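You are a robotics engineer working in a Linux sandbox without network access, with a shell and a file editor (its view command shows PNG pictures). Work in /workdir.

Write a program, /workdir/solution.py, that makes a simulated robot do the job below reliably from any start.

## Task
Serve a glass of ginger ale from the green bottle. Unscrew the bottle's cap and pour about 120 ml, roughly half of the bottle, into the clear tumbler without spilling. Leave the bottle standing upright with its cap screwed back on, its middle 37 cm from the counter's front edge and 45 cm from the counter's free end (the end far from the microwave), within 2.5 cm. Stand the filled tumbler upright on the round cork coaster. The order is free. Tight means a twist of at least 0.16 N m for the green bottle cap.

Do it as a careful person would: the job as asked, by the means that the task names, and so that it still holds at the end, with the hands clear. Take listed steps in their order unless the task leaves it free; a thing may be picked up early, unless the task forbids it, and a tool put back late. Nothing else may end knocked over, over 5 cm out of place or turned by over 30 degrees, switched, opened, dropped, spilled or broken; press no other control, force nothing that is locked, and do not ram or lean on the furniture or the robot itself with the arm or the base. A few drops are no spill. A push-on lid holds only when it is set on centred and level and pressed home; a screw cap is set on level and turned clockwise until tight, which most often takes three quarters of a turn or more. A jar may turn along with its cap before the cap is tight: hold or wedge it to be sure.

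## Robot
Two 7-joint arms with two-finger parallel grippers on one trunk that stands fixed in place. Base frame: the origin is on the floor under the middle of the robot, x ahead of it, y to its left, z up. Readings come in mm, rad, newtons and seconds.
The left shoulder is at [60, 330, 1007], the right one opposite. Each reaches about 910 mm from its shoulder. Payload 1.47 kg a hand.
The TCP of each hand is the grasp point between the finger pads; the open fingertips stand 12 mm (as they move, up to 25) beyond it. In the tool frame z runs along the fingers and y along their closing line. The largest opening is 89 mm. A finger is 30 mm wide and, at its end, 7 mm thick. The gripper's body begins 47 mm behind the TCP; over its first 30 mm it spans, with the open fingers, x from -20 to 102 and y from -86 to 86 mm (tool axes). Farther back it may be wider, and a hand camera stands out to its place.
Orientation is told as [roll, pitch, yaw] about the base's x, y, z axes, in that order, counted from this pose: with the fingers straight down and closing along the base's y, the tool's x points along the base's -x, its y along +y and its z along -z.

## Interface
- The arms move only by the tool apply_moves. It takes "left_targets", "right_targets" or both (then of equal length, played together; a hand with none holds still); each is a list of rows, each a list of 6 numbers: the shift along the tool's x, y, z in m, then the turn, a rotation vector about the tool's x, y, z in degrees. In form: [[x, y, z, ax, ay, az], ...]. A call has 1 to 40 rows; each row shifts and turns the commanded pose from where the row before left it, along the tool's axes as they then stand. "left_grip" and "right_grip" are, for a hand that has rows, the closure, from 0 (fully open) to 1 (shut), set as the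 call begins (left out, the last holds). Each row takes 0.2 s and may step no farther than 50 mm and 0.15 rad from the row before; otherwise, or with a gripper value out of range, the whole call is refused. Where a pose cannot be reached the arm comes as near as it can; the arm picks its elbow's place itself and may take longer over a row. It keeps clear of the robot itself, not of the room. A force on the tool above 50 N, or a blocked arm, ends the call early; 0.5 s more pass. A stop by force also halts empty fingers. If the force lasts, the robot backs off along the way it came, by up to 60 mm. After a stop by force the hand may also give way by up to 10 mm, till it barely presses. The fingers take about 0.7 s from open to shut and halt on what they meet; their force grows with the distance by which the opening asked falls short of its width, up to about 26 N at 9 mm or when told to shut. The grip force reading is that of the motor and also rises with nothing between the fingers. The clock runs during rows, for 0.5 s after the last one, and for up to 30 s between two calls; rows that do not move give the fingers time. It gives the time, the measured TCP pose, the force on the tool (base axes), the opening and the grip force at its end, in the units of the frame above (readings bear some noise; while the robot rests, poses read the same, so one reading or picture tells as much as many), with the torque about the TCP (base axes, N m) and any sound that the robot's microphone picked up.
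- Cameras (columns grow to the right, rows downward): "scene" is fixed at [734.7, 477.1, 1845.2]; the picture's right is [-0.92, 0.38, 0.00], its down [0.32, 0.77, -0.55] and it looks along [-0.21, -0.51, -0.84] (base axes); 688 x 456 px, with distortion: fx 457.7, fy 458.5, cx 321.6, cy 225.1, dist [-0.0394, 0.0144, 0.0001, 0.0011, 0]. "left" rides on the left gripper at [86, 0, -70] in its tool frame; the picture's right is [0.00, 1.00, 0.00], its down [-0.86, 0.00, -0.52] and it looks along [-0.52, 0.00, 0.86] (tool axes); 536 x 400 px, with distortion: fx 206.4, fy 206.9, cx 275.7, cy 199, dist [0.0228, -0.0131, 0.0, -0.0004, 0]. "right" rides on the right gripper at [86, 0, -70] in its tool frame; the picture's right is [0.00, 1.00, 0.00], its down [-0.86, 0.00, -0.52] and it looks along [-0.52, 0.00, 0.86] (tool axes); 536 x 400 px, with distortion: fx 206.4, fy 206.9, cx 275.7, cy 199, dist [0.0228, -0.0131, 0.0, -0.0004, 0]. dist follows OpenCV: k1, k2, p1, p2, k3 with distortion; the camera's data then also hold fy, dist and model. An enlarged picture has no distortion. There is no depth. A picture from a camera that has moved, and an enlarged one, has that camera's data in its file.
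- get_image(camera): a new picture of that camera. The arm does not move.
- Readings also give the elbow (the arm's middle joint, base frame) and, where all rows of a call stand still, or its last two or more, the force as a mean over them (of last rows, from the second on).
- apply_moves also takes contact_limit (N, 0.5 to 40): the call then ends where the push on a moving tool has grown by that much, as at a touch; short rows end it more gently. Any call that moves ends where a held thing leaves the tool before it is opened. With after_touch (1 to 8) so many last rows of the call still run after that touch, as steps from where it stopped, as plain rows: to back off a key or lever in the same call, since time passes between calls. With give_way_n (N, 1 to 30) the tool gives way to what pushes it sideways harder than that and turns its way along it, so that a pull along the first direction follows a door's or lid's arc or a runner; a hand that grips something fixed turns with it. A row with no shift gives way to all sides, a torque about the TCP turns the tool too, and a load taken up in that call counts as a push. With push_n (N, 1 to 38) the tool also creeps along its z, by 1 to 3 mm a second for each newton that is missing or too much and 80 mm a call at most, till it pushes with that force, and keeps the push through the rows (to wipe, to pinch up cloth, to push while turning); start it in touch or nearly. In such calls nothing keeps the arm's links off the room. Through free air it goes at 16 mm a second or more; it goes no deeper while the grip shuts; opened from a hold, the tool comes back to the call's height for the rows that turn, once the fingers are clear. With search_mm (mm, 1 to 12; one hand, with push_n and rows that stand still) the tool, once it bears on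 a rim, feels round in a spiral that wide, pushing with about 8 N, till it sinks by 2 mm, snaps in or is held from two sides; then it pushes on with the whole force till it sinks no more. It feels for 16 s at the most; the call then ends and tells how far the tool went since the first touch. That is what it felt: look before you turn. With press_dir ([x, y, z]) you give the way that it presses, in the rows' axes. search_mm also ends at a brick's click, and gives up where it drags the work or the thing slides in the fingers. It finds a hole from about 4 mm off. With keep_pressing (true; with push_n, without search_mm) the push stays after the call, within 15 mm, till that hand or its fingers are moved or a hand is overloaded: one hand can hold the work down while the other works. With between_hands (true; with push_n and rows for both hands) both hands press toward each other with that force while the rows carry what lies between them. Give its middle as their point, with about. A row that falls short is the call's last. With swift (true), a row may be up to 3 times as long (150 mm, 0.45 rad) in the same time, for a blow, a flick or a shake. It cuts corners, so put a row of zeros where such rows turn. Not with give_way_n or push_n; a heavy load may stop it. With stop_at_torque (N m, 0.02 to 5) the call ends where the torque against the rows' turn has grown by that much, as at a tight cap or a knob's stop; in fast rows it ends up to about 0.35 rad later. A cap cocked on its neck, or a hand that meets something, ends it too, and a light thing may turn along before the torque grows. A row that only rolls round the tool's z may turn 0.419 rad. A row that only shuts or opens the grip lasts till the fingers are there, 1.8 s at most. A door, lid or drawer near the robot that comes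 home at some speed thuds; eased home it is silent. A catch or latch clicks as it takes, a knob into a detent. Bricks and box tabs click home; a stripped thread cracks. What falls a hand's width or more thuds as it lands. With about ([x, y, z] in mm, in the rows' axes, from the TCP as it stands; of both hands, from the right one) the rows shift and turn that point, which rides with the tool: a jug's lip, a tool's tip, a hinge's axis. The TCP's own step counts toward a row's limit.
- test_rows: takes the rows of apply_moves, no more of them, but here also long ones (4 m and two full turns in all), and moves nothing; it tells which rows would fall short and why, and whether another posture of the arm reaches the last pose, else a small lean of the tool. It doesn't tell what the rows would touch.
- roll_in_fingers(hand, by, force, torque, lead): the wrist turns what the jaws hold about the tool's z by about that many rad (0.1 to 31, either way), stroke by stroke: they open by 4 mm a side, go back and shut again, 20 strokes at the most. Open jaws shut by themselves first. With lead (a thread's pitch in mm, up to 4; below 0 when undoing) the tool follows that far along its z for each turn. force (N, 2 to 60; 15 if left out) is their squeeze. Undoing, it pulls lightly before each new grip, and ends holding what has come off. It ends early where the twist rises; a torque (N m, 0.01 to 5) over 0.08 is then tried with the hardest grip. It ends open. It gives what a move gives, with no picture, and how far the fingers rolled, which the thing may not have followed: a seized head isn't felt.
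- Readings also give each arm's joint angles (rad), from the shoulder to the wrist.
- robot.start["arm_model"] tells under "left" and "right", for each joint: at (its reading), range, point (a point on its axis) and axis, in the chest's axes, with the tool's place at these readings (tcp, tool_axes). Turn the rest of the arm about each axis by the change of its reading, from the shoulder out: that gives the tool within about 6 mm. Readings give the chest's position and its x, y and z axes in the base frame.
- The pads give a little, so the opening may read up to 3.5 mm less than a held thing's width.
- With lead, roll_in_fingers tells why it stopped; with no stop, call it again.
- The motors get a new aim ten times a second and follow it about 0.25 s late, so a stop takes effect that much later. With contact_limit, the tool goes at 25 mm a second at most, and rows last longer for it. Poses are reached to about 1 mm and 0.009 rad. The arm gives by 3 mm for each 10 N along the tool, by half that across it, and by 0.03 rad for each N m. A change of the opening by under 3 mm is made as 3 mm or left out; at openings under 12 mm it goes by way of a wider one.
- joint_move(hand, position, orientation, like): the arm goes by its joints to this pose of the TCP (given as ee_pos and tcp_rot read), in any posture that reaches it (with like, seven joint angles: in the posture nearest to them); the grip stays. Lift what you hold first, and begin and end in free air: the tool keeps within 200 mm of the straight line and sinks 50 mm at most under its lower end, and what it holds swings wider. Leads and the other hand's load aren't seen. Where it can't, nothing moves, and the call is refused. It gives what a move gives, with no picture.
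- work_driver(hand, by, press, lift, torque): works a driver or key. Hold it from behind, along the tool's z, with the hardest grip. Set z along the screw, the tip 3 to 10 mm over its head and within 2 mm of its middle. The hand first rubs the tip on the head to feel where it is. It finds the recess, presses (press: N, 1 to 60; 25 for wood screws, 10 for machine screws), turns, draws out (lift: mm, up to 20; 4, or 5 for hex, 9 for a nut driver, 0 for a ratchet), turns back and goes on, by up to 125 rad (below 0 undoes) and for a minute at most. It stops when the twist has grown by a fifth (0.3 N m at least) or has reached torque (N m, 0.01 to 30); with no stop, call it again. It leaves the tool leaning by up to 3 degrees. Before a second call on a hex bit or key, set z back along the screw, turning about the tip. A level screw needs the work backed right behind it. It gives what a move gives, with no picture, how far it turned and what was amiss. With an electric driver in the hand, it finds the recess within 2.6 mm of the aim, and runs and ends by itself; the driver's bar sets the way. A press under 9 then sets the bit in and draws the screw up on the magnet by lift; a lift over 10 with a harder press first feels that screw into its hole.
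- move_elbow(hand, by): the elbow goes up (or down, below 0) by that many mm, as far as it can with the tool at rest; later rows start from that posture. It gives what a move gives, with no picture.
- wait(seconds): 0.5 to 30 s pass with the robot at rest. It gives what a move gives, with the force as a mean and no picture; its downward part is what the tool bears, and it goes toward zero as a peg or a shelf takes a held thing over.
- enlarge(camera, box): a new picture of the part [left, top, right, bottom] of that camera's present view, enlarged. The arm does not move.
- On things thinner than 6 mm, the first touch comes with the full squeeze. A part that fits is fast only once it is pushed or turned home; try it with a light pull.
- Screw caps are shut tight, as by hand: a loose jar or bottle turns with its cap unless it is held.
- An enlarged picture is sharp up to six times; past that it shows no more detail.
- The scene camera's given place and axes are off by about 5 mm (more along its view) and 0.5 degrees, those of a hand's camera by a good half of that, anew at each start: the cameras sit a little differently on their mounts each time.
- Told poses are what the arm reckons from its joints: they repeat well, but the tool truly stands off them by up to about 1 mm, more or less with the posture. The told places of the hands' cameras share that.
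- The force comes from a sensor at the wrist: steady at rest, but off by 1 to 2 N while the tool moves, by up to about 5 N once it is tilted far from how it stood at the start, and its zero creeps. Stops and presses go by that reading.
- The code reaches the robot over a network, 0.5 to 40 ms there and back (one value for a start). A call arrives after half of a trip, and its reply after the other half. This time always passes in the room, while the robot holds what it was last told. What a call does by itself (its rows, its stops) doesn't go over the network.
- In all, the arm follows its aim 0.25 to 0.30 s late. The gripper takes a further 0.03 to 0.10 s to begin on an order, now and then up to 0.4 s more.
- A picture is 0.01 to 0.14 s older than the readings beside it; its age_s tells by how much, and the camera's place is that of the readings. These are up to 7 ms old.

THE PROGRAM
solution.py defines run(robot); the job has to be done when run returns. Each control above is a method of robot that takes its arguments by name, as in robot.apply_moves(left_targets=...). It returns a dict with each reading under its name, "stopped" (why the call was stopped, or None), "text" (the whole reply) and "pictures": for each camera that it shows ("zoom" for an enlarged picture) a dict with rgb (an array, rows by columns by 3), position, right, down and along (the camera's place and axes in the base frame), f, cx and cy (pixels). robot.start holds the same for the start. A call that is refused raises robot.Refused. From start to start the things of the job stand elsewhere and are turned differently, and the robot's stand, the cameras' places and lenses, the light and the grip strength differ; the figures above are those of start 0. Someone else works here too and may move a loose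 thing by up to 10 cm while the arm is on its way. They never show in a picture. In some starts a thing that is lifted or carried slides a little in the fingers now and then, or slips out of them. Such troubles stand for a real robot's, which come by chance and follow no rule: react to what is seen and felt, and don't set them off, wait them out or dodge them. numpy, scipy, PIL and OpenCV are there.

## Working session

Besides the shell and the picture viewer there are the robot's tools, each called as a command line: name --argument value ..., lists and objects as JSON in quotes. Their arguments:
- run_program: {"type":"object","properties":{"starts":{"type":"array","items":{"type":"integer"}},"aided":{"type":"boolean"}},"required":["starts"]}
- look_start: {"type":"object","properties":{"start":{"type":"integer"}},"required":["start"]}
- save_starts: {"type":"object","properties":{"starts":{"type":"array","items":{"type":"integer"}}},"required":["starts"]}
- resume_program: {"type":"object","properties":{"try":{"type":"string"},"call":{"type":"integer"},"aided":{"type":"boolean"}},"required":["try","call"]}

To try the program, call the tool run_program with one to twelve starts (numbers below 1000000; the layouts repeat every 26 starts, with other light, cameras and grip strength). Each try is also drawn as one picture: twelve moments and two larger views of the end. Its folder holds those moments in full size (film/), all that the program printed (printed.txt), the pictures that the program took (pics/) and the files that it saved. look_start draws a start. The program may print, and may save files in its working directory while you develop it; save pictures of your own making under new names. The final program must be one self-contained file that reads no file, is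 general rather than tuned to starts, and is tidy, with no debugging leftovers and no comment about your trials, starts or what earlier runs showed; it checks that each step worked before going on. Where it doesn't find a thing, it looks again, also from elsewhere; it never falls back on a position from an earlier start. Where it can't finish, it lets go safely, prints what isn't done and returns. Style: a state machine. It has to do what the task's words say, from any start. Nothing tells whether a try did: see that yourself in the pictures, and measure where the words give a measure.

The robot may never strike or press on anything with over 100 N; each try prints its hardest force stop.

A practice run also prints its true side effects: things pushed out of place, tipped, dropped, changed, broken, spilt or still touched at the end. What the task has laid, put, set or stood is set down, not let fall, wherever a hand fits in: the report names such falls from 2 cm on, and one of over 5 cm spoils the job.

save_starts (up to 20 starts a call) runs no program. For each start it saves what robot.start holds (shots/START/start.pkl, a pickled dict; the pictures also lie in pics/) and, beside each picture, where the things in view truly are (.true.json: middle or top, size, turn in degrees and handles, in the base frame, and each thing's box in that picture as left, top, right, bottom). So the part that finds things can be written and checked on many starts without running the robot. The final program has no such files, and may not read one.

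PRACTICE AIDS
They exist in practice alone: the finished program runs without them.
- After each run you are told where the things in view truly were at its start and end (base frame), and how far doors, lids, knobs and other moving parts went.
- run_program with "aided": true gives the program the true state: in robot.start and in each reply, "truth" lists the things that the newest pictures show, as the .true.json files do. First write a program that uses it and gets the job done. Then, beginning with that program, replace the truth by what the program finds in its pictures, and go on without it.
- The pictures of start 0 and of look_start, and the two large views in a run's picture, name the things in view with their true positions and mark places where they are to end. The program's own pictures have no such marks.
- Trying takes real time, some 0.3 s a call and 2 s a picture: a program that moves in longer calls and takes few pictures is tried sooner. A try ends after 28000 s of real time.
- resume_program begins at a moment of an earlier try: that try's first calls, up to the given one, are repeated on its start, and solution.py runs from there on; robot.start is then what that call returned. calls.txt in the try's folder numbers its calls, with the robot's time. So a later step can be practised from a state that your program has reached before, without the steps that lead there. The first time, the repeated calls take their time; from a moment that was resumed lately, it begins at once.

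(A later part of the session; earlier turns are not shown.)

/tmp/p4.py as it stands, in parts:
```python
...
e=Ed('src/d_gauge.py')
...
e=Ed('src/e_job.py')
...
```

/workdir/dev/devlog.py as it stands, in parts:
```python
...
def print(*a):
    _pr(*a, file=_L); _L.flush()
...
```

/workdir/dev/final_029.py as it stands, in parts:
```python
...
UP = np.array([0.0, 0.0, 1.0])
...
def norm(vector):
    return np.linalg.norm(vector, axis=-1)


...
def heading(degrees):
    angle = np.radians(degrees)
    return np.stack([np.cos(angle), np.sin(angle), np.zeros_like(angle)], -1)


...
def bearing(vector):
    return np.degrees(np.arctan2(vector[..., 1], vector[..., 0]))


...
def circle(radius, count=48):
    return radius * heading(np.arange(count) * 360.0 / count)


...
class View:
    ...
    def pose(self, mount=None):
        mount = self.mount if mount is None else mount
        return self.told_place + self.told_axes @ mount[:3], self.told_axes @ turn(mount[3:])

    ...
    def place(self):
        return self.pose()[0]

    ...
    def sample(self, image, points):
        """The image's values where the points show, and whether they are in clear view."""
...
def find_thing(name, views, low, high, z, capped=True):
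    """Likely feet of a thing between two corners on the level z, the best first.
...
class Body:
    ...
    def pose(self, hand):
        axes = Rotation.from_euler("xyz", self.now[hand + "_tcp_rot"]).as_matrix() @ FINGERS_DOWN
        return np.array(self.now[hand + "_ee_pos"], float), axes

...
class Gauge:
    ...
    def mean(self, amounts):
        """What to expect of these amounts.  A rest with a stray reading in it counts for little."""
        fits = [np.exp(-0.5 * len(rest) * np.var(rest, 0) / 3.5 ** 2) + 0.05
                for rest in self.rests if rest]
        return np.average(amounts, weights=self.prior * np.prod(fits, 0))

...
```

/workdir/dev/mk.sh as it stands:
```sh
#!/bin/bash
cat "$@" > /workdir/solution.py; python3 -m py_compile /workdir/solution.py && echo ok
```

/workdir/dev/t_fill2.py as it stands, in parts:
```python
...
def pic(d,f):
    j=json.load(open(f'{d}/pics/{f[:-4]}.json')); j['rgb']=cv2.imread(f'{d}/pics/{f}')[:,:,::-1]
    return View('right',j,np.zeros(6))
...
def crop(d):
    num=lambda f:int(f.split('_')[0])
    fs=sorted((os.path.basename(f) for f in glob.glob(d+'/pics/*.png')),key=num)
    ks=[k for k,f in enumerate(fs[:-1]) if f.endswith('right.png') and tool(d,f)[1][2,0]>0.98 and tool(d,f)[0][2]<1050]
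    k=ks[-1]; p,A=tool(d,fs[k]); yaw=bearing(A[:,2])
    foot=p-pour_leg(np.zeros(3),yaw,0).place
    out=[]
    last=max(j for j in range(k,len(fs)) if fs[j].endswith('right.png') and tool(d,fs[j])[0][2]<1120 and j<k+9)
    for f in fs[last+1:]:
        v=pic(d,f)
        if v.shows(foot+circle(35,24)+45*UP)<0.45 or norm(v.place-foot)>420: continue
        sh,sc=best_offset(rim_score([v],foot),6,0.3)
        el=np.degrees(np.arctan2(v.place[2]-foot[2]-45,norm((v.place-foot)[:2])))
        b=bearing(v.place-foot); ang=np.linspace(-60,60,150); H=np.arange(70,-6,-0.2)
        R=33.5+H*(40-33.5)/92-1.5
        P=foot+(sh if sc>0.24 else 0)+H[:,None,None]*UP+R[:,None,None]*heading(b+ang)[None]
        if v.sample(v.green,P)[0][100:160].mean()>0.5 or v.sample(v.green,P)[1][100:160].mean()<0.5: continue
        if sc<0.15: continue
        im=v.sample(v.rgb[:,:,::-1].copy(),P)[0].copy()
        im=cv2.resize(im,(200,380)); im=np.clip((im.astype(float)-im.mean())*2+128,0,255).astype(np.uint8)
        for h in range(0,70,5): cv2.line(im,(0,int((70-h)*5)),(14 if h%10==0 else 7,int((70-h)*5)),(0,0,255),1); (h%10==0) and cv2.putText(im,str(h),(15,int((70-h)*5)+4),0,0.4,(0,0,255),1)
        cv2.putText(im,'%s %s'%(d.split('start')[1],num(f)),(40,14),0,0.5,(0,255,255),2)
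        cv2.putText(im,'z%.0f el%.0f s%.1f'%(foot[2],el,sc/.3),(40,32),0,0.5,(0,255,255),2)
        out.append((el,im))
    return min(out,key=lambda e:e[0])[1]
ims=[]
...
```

run_program --starts '[112,113,114,115,116,117,118,119,120,121,122,123]'

```text
start 112: the program ran to its end; ended at 525 s after 242 calls; force stops 0; side effects: none; picture: runs/029_start112/film.png
truly, at the start (base frame, mm): green bottle middle [697.0, -233.0, 999.0], turned 129.0 degrees; tumbler middle [659.0, -7.0, 971.0], turned -21.0 degrees; counter top top [735.0, 70.0, 925.0], turned 0.0 degrees; coaster middle [504.0, -36.0, 928.0], turned 78.0 degrees; green bottle cap middle [697.0, -233.0, 1070.0], turned 129.0 degrees
truly, at the end (base frame, mm): green bottle middle [755.0, -152.0, 999.0], turned 131.0 degrees; tumbler middle [505.0, -32.0, 977.0], turned -17.0 degrees; counter top top [735.0, 70.0, 925.0], turned 0.0 degrees; coaster middle [504.0, -36.0, 928.0], turned 78.0 degrees; soup can ring pull middle [549.0, 796.0, 1029.0], turned to -0.0 degrees (shut 0.0, open 90.0); soup can lid middle [550.0, 804.0, 1027.0], turned -10.0 degrees; soup can middle [550.0, 804.0, 976.0], turned -10.0 degrees
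truly, parts that move: top counter drawer slides from 0 (shut) to 400 (open) mm: 0 at the start, 0 to 0 on the way, 0 at the end; second counter drawer slides from 0 (shut) to 400 (open) mm: 0 at the start, 0 to 0 on the way, 0 at the end; soup can ring pull turns from 0 (shut) to 90 (open) degrees: -0 at the start, -0 to -0 on the way, -0 at the end

start 113: the program ran to its end; ended at 470 s after 225 calls; force stops 0; side effects: none; picture: runs/029_start113/film.png
truly, at the start (base frame, mm): green bottle middle [780.0, -115.0, 999.0], turned 47.0 degrees; tumbler middle [468.0, -92.0, 971.0], turned 154.0 degrees; counter top top [735.0, 120.0, 925.0], turned 0.0 degrees; coaster middle [552.0, 142.0, 928.0], turned -106.0 degrees
truly, at the end (base frame, mm): green bottle middle [755.0, -102.0, 999.0], turned 49.0 degrees; tumbler middle [552.0, 142.0, 977.0], turned 149.0 degrees; counter top top [735.0, 120.0, 925.0], turned 0.0 degrees; coaster middle [552.0, 142.0, 928.0], turned -106.0 degrees; green bottle cap middle [755.0, -102.0, 1070.0], turned 140.0 degrees; pill bottle cap middle [866.0, 200.0, 1044.0], turned 0.0 degrees; pill bottle middle [866.0, 200.0, 986.0], turned 0.0 degrees; second counter drawer middle [603.0, 380.0, 773.0], slid to 0.0 (shut 0.0, open 400.0)
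truly, parts that move: top counter drawer slides from 0 (shut) to 400 (open) mm: 0 at the start, 0 to 0 on the way, 0 at the end; second counter drawer slides from 0 (shut) to 400 (open) mm: 0 at the start, 0 to 0 on the way, 0 at the end

start 114: the program ran to its end; ended at 456 s after 203 calls; force stops 0; side effects: none; picture: runs/029_start114/film.png
truly, at the start (base frame, mm): green bottle middle [629.0, -288.0, 999.0], turned 142.0 degrees; tumbler middle [373.0, -148.0, 971.0], turned 62.0 degrees; counter top top [685.0, 120.0, 925.0], turned 0.0 degrees; coaster middle [559.0, 141.0, 928.0], turned 60.0 degrees; green bottle cap middle [629.0, -288.0, 1070.0], turned 142.0 degrees
truly, at the end (base frame, mm): green bottle middle [705.0, -98.0, 999.0], turned 158.0 degrees; tumbler middle [558.0, 138.0, 977.0], turned 67.0 degrees; counter top top [685.0, 120.0, 925.0], turned 0.0 degrees; coaster middle [559.0, 141.0, 928.0], turned 60.0 degrees; soup can middle [500.0, 854.0, 976.0], turned -10.0 degrees

start 115: the program ran to its end; ended at 628 s after 310 calls; force stops 0; side effects: none; picture: runs/029_start115/film.png
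truly, at the start (base frame, mm): green bottle middle [845.0, -167.0, 999.0], turned -23.0 degrees; tumbler middle [604.0, 12.0, 971.0], turned -10.0 degrees; counter top top [735.0, 320.0, 925.0], turned 0.0 degrees; coaster middle [648.0, 219.0, 928.0], turned -2.0 degrees
truly, at the end (base frame, mm): green bottle middle [755.0, 93.0, 999.0], turned 5.0 degrees; tumbler middle [647.0, 217.0, 977.0], turned -21.0 degrees; counter top top [735.0, 320.0, 925.0], turned 0.0 degrees; coaster middle [648.0, 219.0, 928.0], turned -2.0 degrees
recap: the left hand was stopped on its way
recap: the cap lies otherwise than was thought
transfer: the bottle is not in the left hand as it should be

start 116: the program ran to its end; ended at 470 s after 214 calls; force stops 0; side effects: none; picture: runs/029_start116/film.png
truly, at the start (base frame, mm): green bottle middle [816.0, -112.0, 999.0], turned -55.0 degrees; tumbler middle [570.0, 135.0, 971.0], turned -92.0 degrees; counter top top [685.0, 70.0, 925.0], turned 0.0 degrees; coaster middle [386.0, 220.0, 928.0], turned 173.0 degrees
truly, at the end (base frame, mm): green bottle middle [703.0, -150.0, 999.0], turned -22.0 degrees; tumbler middle [386.0, 219.0, 977.0], turned -89.0 degrees; counter top top [685.0, 70.0, 925.0], turned 0.0 degrees; coaster middle [386.0, 220.0, 928.0], turned 173.0 degrees; green bottle cap middle [703.0, -150.0, 1070.0], turned 69.0 degrees; pill bottle cap middle [850.0, 239.0, 1044.0], turned 0.0 degrees; pill bottle middle [850.0, 239.0, 986.0], turned 0.0 degrees; soup can ring pull middle [499.0, 796.0, 1029.0], turned to -0.0 degrees (shut 0.0, open 90.0); soup can lid middle [500.0, 804.0, 1027.0], turned -10.0 degrees; second counter drawer middle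 [553.0, 330.0, 773.0], slid to 0.0 (shut 0.0, open 400.0); juice bottle cap middle [786.0, 803.0, 1094.0], turned -4.0 degrees; top counter drawer middle [553.0, -270.0, 773.0], slid to 0.0 (shut 0.0, open 400.0)
truly, parts that move: top counter drawer slides from 0 (shut) to 400 (open) mm: 0 at the start, 0 to 0 on the way, 0 at the end; second counter drawer slides from 0 (shut) to 400 (open) mm: 0 at the start, 0 to 0 on the way, 0 at the end; soup can ring pull turns from 0 (shut) to 90 (open) degrees: -0 at the start, -0 to -0 on the way, -0 at the end

start 117: the program ran to its end; ended at 457 s after 202 calls; force stops 0; side effects: none; picture: runs/029_start117/film.png
truly, at the start (base frame, mm): green bottle middle [736.0, -147.0, 999.0], turned 74.0 degrees; tumbler middle [579.0, 65.0, 971.0], turned 42.0 degrees; counter top top [735.0, 120.0, 925.0], turned 0.0 degrees; coaster middle [723.0, 191.0, 928.0], turned -92.0 degrees
truly, at the end (base frame, mm): green bottle middle [754.0, -102.0, 999.0], turned 58.0 degrees; tumbler middle [722.0, 189.0, 977.0], turned 27.0 degrees; counter top top [735.0, 120.0, 925.0], turned 0.0 degrees; coaster middle [723.0, 191.0, 928.0], turned -92.0 degrees
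truly, parts that move: top counter drawer slides from 0 (shut) to 400 (open) mm: 0 at the start, 0 to 0 on the way, 0 at the end

start 118: the program ran to its end; ended at 438 s after 201 calls; force stops 0; side effects: none; picture: runs/029_start118/film.png
truly, at the start (base frame, mm): green bottle middle [729.0, -221.0, 999.0], turned -73.0 degrees; tumbler middle [597.0, -29.0, 971.0], turned -50.0 degrees; counter top top [735.0, 120.0, 925.0], turned 0.0 degrees; coaster middle [524.0, 162.0, 928.0], turned 24.0 degrees
truly, at the end (base frame, mm): green bottle middle [751.0, -99.0, 999.0], turned -78.0 degrees; tumbler middle [524.0, 160.0, 977.0], turned -36.0 degrees; counter top top [735.0, 120.0, 925.0], turned 0.0 degrees; coaster middle [524.0, 162.0, 928.0], turned 24.0 degrees; soup can lid middle [550.0, 854.0, 1027.0], turned -10.0 degrees
truly, parts that move: top counter drawer slides from 0 (shut) to 400 (open) mm: 0 at the start, 0 to 0 on the way, 0 at the end

start 119: the program ran to its end; ended at 456 s after 202 calls; force stops 0; side effects: none; picture: runs/029_start119/film.png
truly, at the start (base frame, mm): green bottle middle [756.0, -174.0, 999.0], turned -104.0 degrees; tumbler middle [624.0, -145.0, 971.0], turned -14.0 degrees; counter top top [685.0, -30.0, 925.0], turned 0.0 degrees; coaster middle [476.0, 158.0, 928.0], turned 0.0 degrees
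truly, at the end (base frame, mm): green bottle middle [703.0, -253.0, 999.0], turned -104.0 degrees; tumbler middle [476.0, 159.0, 977.0], turned -26.0 degrees; counter top top [685.0, -30.0, 925.0], turned 0.0 degrees; coaster middle [476.0, 158.0, 928.0], turned -1.0 degrees; soup can ring pull middle [499.0, 696.0, 1029.0], turned to -0.0 degrees (shut 0.0, open 90.0); soup can lid middle [500.0, 704.0, 1027.0], turned -10.0 degrees; soup can middle [500.0, 704.0, 976.0], turned -10.0 degrees; sugar jar middle [526.0, 831.0, 981.0], turned 8.0 degrees
truly, parts that move: soup can ring pull turns from 0 (shut) to 90 (open) degrees: -0 at the start, -0 to -0 on the way, -0 at the end

start 120: the program ran to its end; ended at 469 s after 202 calls; force stops 0; side effects: none; picture: runs/029_start120/film.png
truly, at the start (base frame, mm): green bottle middle [897.0, -240.0, 999.0], turned -35.0 degrees; tumbler middle [559.0, -178.0, 971.0], turned -104.0 degrees; counter top top [735.0, 120.0, 925.0], turned 0.0 degrees; coaster middle [801.0, 101.0, 928.0], turned 24.0 degrees
truly, at the end (base frame, mm): green bottle middle [754.0, -100.0, 999.0], turned 9.0 degrees; tumbler middle [801.0, 101.0, 977.0], turned -106.0 degrees; counter top top [735.0, 120.0, 925.0], turned 0.0 degrees; coaster middle [801.0, 101.0, 928.0], turned 24.0 degrees; soup can lid middle [550.0, 854.0, 1027.0], turned -10.0 degrees
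truly, parts that move: top counter drawer slides from 0 (shut) to 400 (open) mm: 0 at the start, 0 to 0 on the way, 0 at the end

start 121: the program ran to its end; ended at 456 s after 205 calls; force stops 0; side effects: none; picture: runs/029_start121/film.png
truly, at the start (base frame, mm): green bottle middle [690.0, -135.0, 999.0], turned -156.0 degrees; tumbler middle [604.0, -241.0, 971.0], turned -5.0 degrees; counter top top [735.0, 120.0, 925.0], turned 0.0 degrees; coaster middle [621.0, 38.0, 928.0], turned -36.0 degrees; green bottle cap middle [690.0, -135.0, 1070.0], turned -156.0 degrees
truly, at the end (base frame, mm): green bottle middle [753.0, -99.0, 999.0], turned 176.0 degrees; tumbler middle [622.0, 36.0, 977.0], turned 22.0 degrees; counter top top [735.0, 120.0, 925.0], turned 0.0 degrees; coaster middle [621.0, 38.0, 928.0], turned -36.0 degrees
truly, parts that move: top counter drawer slides from 0 (shut) to 400 (open) mm: 0 at the start, 0 to 0 on the way, 0 at the end

start 122: the program ran to its end; ended at 464 s after 202 calls; force stops 0; side effects: none; picture: runs/029_start122/film.png
truly, at the start (base frame, mm): green bottle middle [628.0, -244.0, 999.0], turned -70.0 degrees; tumbler middle [645.0, -40.0, 971.0], turned 71.0 degrees; counter top top [685.0, 70.0, 925.0], turned 0.0 degrees; coaster middle [531.0, 310.0, 928.0], turned -92.0 degrees; green bottle cap middle [628.0, -244.0, 1070.0], turned -70.0 degrees
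truly, at the end (base frame, mm): green bottle middle [703.0, -149.0, 999.0], turned -83.0 degrees; tumbler middle [529.0, 309.0, 977.0], turned 68.0 degrees; counter top top [685.0, 70.0, 925.0], turned 0.0 degrees; coaster middle [531.0, 310.0, 928.0], turned -92.0 degrees; soup can lid middle [500.0, 804.0, 1027.0], turned -10.0 degrees; soup can middle [500.0, 804.0, 976.0], turned -10.0 degrees

start 123: the program ran to its end; ended at 475 s after 206 calls; force stops 0; side effects: none; picture: runs/029_start123/film.png
truly, at the start (base frame, mm): green bottle middle [775.0, -333.0, 999.0], turned -90.0 degrees; tumbler middle [588.0, -300.0, 971.0], turned 25.0 degrees; counter top top [735.0, 70.0, 925.0], turned 0.0 degrees; coaster middle [610.0, -159.0, 928.0], turned -121.0 degrees
truly, at the end (base frame, mm): green bottle middle [755.0, -149.0, 999.0], turned -71.0 degrees; tumbler middle [611.0, -160.0, 977.0], turned 39.0 degrees; counter top top [735.0, 70.0, 925.0], turned 0.0 degrees; coaster middle [610.0, -159.0, 928.0], turned -121.0 degrees; soup can lid middle [550.0, 804.0, 1027.0], turned -10.0 degrees; soup can middle [550.0, 804.0, 976.0], turned -10.0 degrees
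truly, parts that move: top counter drawer slides from 0 (shut) to 400 (open) mm: 0 at the start, 0 to 0 on the way, 0 at the end; second counter drawer slides from 0 (shut) to 400 (open) mm: 0 at the start, 0 to 0 on the way, 0 at the end
```

```bash
cd /workdir/dev; python3 t_fill2.py 029; cat ../runs/029_start1*/printed.txt; sed -n 135,310p ../runs/029_start115/calls.txt | cut -c1-50 | paste - - - -; ls ../runs/029_start115/pics/*.png | xargs -n1 basename | sort -n | sed -n 40,130p | tr '\n' ' '
```

```text
/workdir/runs/029_start117 ValueError('min() iterable argument is empty')
/workdir/runs/029_start120 ValueError('min() iterable argument is empty')
/workdir/runs/029_start123 ValueError('min() iterable argument is empty')
recap: the left hand was stopped on its way
recap: the cap lies otherwise than was thought
transfer: the bottle is not in the left hand as it should be
135 279.8 s wait	136 283.2 s apply_moves	137 284.3 s wait	138 286.9 s apply_moves
139 287.9 s wait	140 288.9 s apply_moves	141 288.9 s enlarge	142 290.0 s apply_moves
143 291.1 s wait	144 292.7 s apply_moves	145 297.1 s apply_moves	146 297.1 s enlarge
147 299.4 s apply_moves	148 299.4 s enlarge	149 304.8 s apply_moves	150 306.0 s apply_moves
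151 306.0 s enlarge	152 306.2 s enlarge	153 308.1 s apply_moves	154 310.1 s apply_moves
155 311.0 s apply_moves	156 312.0 s apply_moves	157 313.3 s apply_moves	158 314.4 s apply_moves
159 318.1 s apply_moves	160 319.3 s apply_moves	161 320.0 s apply_moves	162 321.6 s apply_moves
163 322.6 s apply_moves	164 323.7 s wait	165 324.8 s apply_moves	166 326.1 s apply_moves
167 327.6 s apply_moves	168 327.7 s enlarge	169 327.9 s enlarge	170 328.1 s enlarge
171 328.5 s enlarge	172 329.2 s enlarge	173 332.6 s joint_move	174 333.4 s joint_move
175 333.4 s enlarge	176 335.1 s apply_moves	177 335.2 s enlarge	178 339.1 s apply_moves
179 339.1 s enlarge	180 340.4 s wait	181 342.0 s apply_moves	182 347.1 s apply_moves
183 347.2 s enlarge	184 349.4 s apply_moves	185 349.4 s enlarge	186 354.8 s apply_moves
187 356.1 s apply_moves	188 356.1 s enlarge	189 356.5 s enlarge	190 358.4 s apply_moves
191 359.7 s apply_moves	192 360.9 s apply_moves	193 362.0 s apply_moves	194 363.0 s wait
195 364.1 s apply_moves	196 365.4 s apply_moves	197 367.5 s apply_moves	198 367.6 s enlarge
199 368.0 s enlarge	200 368.1 s enlarge	201 368.5 s enlarge	202 381.1 s joint_move
203 384.6 s joint_move	204 386.0 s apply_moves	205 386.0 s enlarge	206 386.2 s enlarge
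207 388.4 s apply_moves	208 390.4 s apply_moves	209 391.5 s apply_moves	210 395.5 s apply_moves
211 397.1 s apply_moves	212 398.1 s apply_moves	213 399.2 s apply_moves	214 399.2 s enlarge
215 399.6 s enlarge	216 403.2 s apply_moves	217 404.3 s apply_moves	218 415.8 s joint_move
219 420.8 s joint_move	220 422.1 s apply_moves	221 422.2 s enlarge	222 422.5 s enlarge
223 424.5 s apply_moves	224 426.4 s apply_moves	225 427.6 s apply_moves	226 432.7 s apply_moves
227 434.8 s apply_moves	228 435.7 s apply_moves	229 436.9 s apply_moves	230 436.9 s enlarge
231 437.1 s enlarge	232 439.9 s apply_moves	233 441.0 s apply_moves	234 444.6 s joint_move
235 447.9 s joint_move	236 447.9 s enlarge	237 450.3 s apply_moves	238 450.3 s enlarge
239 454.2 s apply_moves	240 454.3 s enlarge	241 455.5 s wait	242 457.2 s apply_moves
243 461.7 s apply_moves	244 461.7 s enlarge	245 463.9 s apply_moves	246 464.0 s enlarge
247 469.4 s apply_moves	248 470.5 s apply_moves	249 470.6 s enlarge	250 470.8 s enlarge
251 473.1 s apply_moves	252 474.9 s apply_moves	253 475.8 s apply_moves	254 476.7 s apply_moves
255 478.1 s apply_moves	256 479.2 s apply_moves	257 486.8 s apply_moves	258 487.9 s apply_moves
259 506.1 s apply_moves	260 508.6 s apply_moves	261 560.6 s roll_in_fingers	262 561.4 s apply_moves
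263 562.3 s apply_moves	264 563.5 s apply_moves	265 565.5 s joint_move	266 567.4 s apply_moves
267 568.7 s apply_moves	268 568.7 s enlarge	269 570.4 s apply_moves	270 576.2 s joint_move
271 578.3 s joint_move	272 578.3 s enlarge	273 579.4 s apply_moves	274 579.4 s enlarge
275 583.3 s apply_moves	276 583.3 s enlarge	277 584.4 s wait	278 586.3 s apply_moves
279 586.4 s enlarge	280 586.5 s enlarge	281 587.8 s wait	282 589.4 s apply_moves
283 590.5 s wait	284 596.2 s apply_moves	285 597.2 s wait	286 603.2 s apply_moves
287 604.5 s apply_moves	288 606.5 s apply_moves	289 606.6 s enlarge	290 606.8 s enlarge
291 609.7 s joint_move	292 612.1 s joint_move	293 612.1 s get_image	294 612.2 s get_image
295 614.9 s apply_moves	296 615.0 s get_image	297 615.0 s get_image	298 616.9 s apply_moves
299 617.0 s get_image	300 617.0 s get_image	301 618.4 s apply_moves	302 618.4 s get_image
303 618.5 s get_image	304 622.5 s enlarge	305 622.7 s enlarge	306 625.0 s joint_move
307 627.1 s joint_move	308 627.2 s enlarge	309 627.5 s enlarge	310 627.6 s enlarge
170_zoom.png 173_zoom.png 176_zoom.png 177_zoom.png 194_zoom.png 195_zoom.png 196_zoom.png 197_zoom.png 198_zoom.png 201_zoom.png 204_zoom.png 206_zoom.png 210_zoom.png 212_zoom.png 216_zoom.png 217_zoom.png 226_zoom.png 227_zoom.png 228_zoom.png 229_zoom.png 234_zoom.png 235_zoom.png 243_zoom.png 244_zoom.png 251_zoom.png 252_zoom.png 261_zoom.png 262_zoom.png 268_zoom.png 270_zoom.png 272_zoom.png 276_zoom.png 278_zoom.png 281_zoom.png 282_zoom.png 303_zoom.png 307_zoom.png 309_zoom.png 311_zoom.png 314_zoom.png 315_zoom.png 325_zoom.png 326_zoom.png 329_left.png 330_right.png 332_left.png 333_right.png 335_left.png 336_right.png 338_left.png 339_right.png 340_zoom.png 342_zoom.png 345_zoom.png 346_zoom.png 347_zoom.png 
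```

View /workdir/my/a.png

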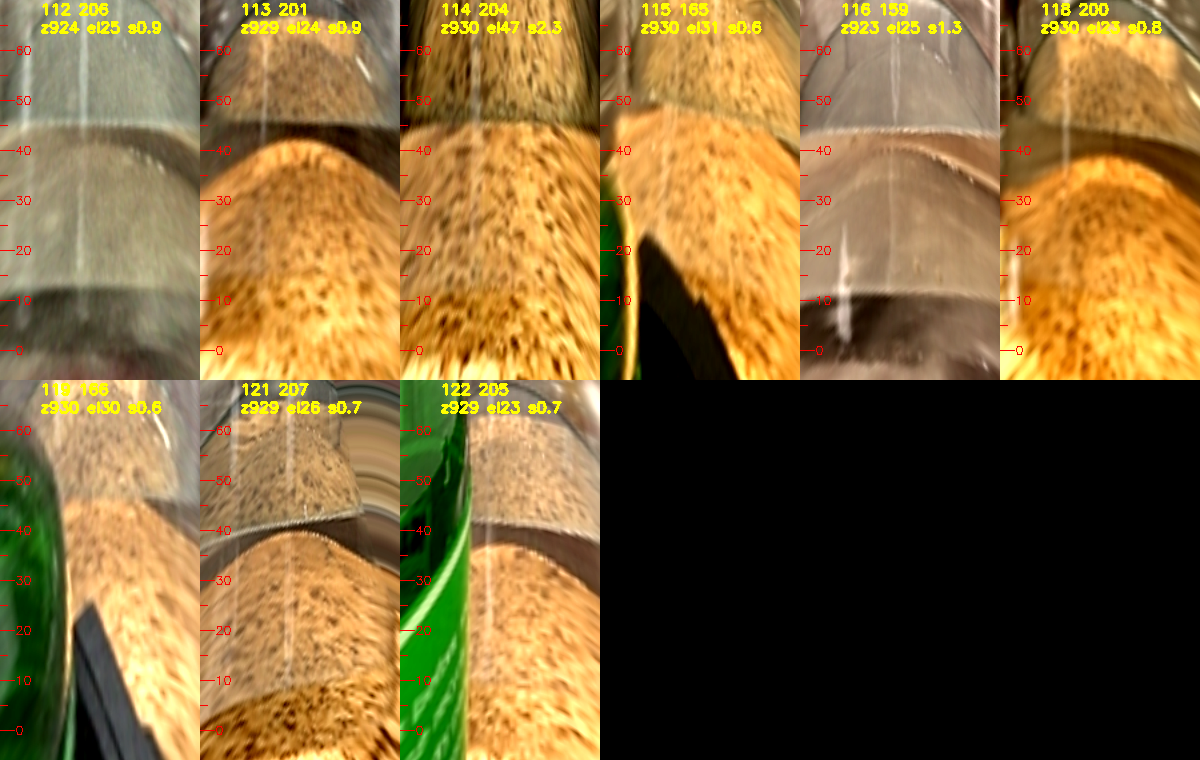

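View /workdir/runs/029_start115/film.png

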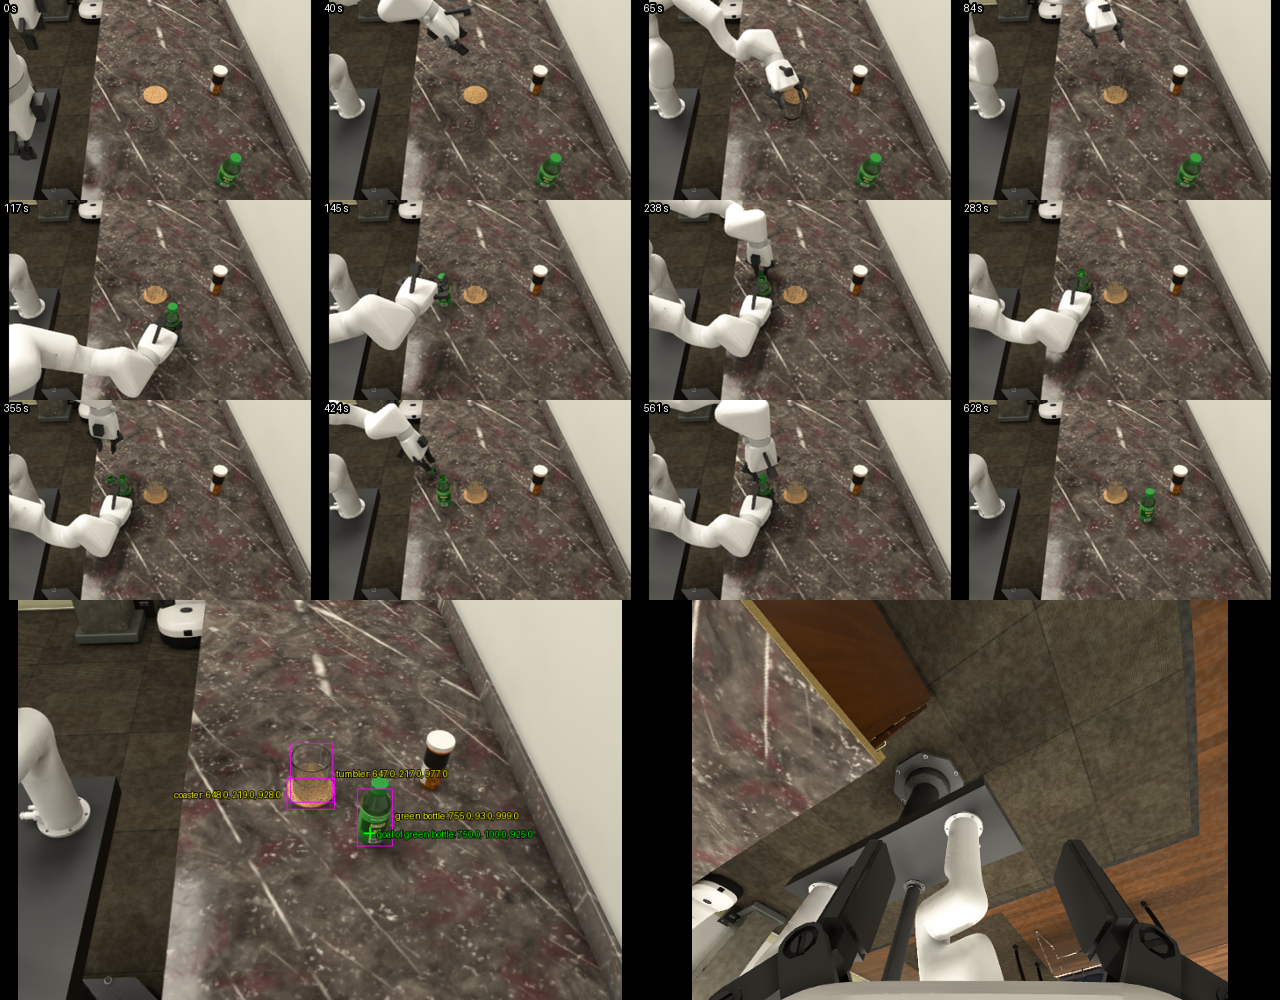

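```bash
cd /workdir/dev; cat mkres.py; cat sheet2.py; ./sheet2.py 4 029_start115:177,194,195,198,216,217,228,229,309,311,314,315,325,326,340,342
```

```text
#!/usr/bin/env python3
# mkres.py run call [extra.py ...]: dev build that resumes from a job snapshot
import sys,pickle,base64,zlib,glob,re,subprocess,numpy as np,os
run,call=sys.argv[1],int(sys.argv[2])
d='/workdir/runs/'+run
snap=open(d+'/job%03d.pkl'%call,'rb').read()
s=int(re.search(r'start(\d+)',run)[1])
if not os.path.exists(d+'/start.pkl'): d=([os.path.dirname(f) for f in sorted(glob.glob('/workdir/runs/*_start%d/start.pkl'%s))] or [d])[-1]
if os.path.exists(d+'/start.pkl'): st=pickle.load(open(d+'/start.pkl','rb'))
else:
    st=pickle.load(open('/workdir/shots/%d/start.pkl'%s,'rb'))
    st['pictures']={c:{**p,'rgb':p['rgb'].shape} for c,p in st['pictures'].items()}
blob=base64.b85encode(zlib.compress(pickle.dumps((snap,st,call)))).decode()
open('/tmp/res.py','w').write('\nRESUME = %r\n'%blob)
subprocess.run(['./mk.sh']+sorted(glob.glob('src/*.py'))+['devlog.py','/tmp/res.py']+sys.argv[3:])
#!/usr/bin/env python3
import sys,glob,cv2,numpy as np
cols=int(sys.argv[1]); ims=[]
for a in sys.argv[2:]:
    run,ns=a.split(':')
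    for n in ns.split(','):
        for f in glob.glob('/workdir/runs/%s/pics/%03d_*.png'%(run,int(n))):
            im=cv2.resize(cv2.imread(f),(536,400)); cv2.putText(im,'%s %s'%(run,f.split('/')[-1][:-4]),(4,16),0,0.55,(0,255,255),2); ims.append(im)
while len(ims)%cols: ims.append(np.zeros_like(ims[0]))
cv2.imwrite('/workdir/my/a.png',np.vstack([np.hstack(ims[i:i+cols]) for i in range(0,len(ims),cols)]))
```

View /workdir/my/a.png

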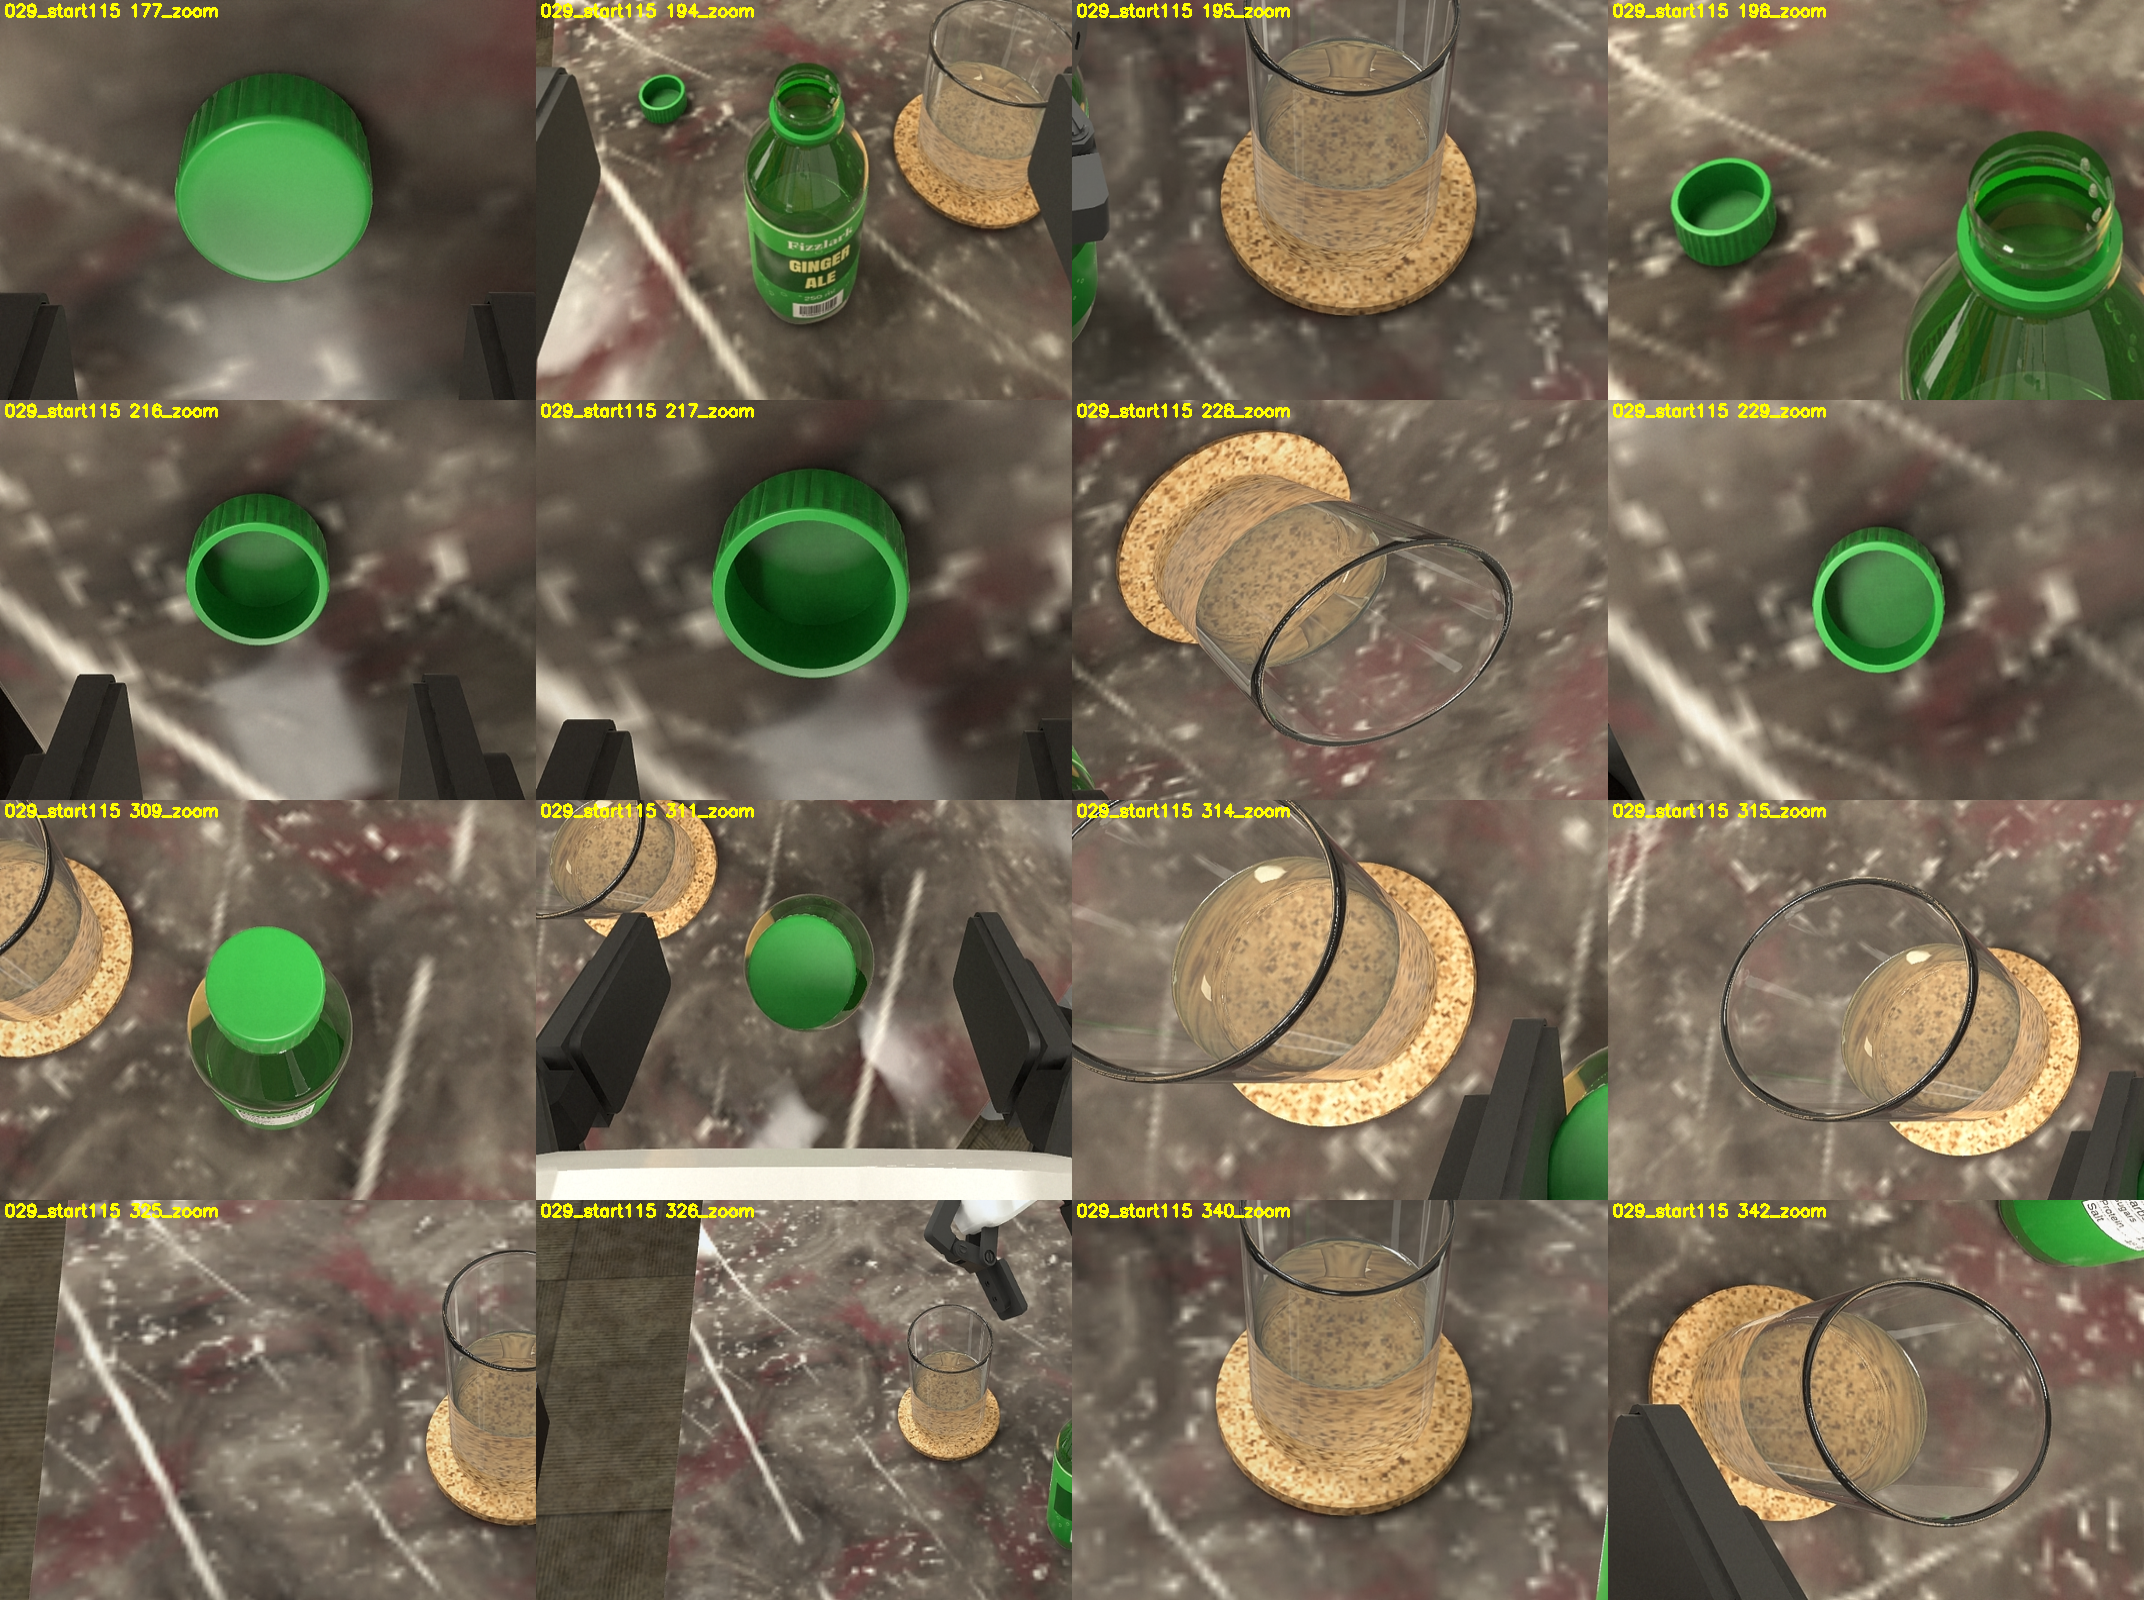

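```bash
cd /workdir; cat > solution.py <<'EOF'
def run(robot):
    print(robot.start["stopped"]); print(robot.start["text"][:900])
EOF
```

```text
(no output)
```

resume_program --try "029_start115" --call 286

```text
start 115: the program ran to its end; ended at 603 s after 0 calls; force stops 0; side effects: none; picture: runs/030_start115/film.png
truly, at the start (base frame, mm): green bottle middle [845.0, -167.0, 999.0], turned -23.0 degrees; tumbler middle [604.0, 12.0, 971.0], turned -10.0 degrees; counter top top [735.0, 320.0, 925.0], turned 0.0 degrees; coaster middle [648.0, 219.0, 928.0], turned -2.0 degrees
truly, at the end (base frame, mm): green bottle middle [755.0, 93.0, 999.0], turned 5.0 degrees; tumbler middle [647.0, 217.0, 977.0], turned -21.0 degrees; counter top top [735.0, 320.0, 925.0], turned 0.0 degrees; coaster middle [648.0, 219.0, 928.0], turned -2.0 degrees; green bottle cap middle [755.0, 93.0, 1070.0], turned -127.0 degrees; pill bottle cap middle [900.0, 227.0, 1044.0], turned 0.0 degrees; pill bottle middle [900.0, 227.0, 986.0], turned 0.0 degrees; top counter drawer middle [603.0, -20.0, 773.0], slid to 0.0 (shut 0.0, open 400.0)
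truly, parts that move: second counter drawer slides from 0 (shut) to 400 (open) mm: 0 at the start, 0 to 0 on the way, 0 at the end; top counter drawer slides from 0 (shut) to 400 (open) mm: 0 at the start, 0 to 0 on the way, 0 at the end
stopped in row 13 (left hand): the force on the tool changed by as much as was asked; the commanded pose now lies on the row's line, as far along as the tool got
clock: 603.2
left_ee_pos: [753.4, 99.2, 1105.6]
left_tcp_rot: [0.0, 0.786, 2.292]
left_ft_force: [-0.7, 0.0, 0.7]
left_ft_torque: [0.04, -0.05, 0.04]
left_width: 0.0
left_finger_force: 22.5
left_joint angles: [0.759, 0.564, -0.794, 1.309, 1.096, 0.981, -1.129]
left_elbow: [222.1, 227.9, 1234.9]
right_ee_pos: [350.3, -520.1, 1215.4]
right_tcp_rot: [0.0, 0.0, 2.616]
right_ft_force: [-0.1, 0.2, 0.2]
right_ft_torque: [-0.02, 0.0, -0.01]
right_width: 88.8
right_finger_force: 0.0
right_joint angles: [0.234, -0.403, -0.555, 1.63, -0.218, 1.852, 0.178]
right_elbow: [-4.9, -373.8, 1294.0]
left joints allow a turn about the tool's z of: [1.92, -4.189]
chest position: [-0.0, 0.0, 1007.0]
chest axes: [[1.0, 0.0, 0.0], [0.0, 1.0, 0.0], [0.0, 0.0, 1.0]]
stopped in row 13 (left hand): the force on the tool changed by as much as was asked; the commanded pose now lies on the row's line, as far along as t
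```

```bash
cd /workdir; cp dev/final_029.py solution.py
```

```text
(no output)
```

```bash
cd /workdir/dev; python3 - <<'EOF'
s=open('t_fill2.py').read()
s=s.replace('''    return min(out,key=lambda e:e[0])[1]''','''    if not out or min(e[0] for e in out)>60:
        for f in fs[last+1:]:
            if not f.endswith('zoom.png'): continue
            v=pic(d,f); P,A=v.pose(); h,w=v.rgb.shape[:2]
            r=A@np.r_[(np.array([w,h])/2-v.middle)/v.focal,1]
            if r[2]>-0.2: continue
            c=P+r*(975-P[2])/r[2]
            ft,sc=find_thing('tumbler',[v],c[:2]-50,c[:2]+50,931.)[0]
            if sc<1.05 or v.sample(v.cork,ft+circle(45,24))[0].mean()<0.35: continue
            el=np.degrees(np.arctan2(v.place[2]-ft[2]-45,norm((v.place-ft)[:2])))
            b=bearing(v.place-ft); ang=np.linspace(-60,60,150); H=np.arange(70,-6,-0.2)
            R=33.5+H*(40-33.5)/92-1.5
            P=ft+H[:,None,None]*UP+R[:,None,None]*heading(b+ang)[None]
            im=v.sample(v.rgb[:,:,::-1].copy(),P)[0].copy()
            im=cv2.resize(im,(200,380)); im=np.clip((im.astype(float)-im.mean())*2+128,0,255).astype(np.uint8)
            for h in range(0,70,5): cv2.line(im,(0,int((70-h)*5)),(14 if h%10==0 else 7,int((70-h)*5)),(0,0,255),1); (h%10==0) and cv2.putText(im,str(h),(15,int((70-h)*5)+4),0,0.4,(0,0,255),1)
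            cv2.putText(im,'%s %s'%(d.split('start')[1],num(f)),(40,14),0,0.5,(0,255,255),2)
            cv2.putText(im,'end el%.0f s%.1f'%(el,sc),(40,32),0,0.5,(0,255,255),2)
            out.append((el,im))
    return min(out,key=lambda e:e[0])[1]''')
open('t_fill2.py','w').write(s)
EOF
python3 t_fill2.py 029; cmp ../solution.py final_029.py && echo same
```

```text
same
```

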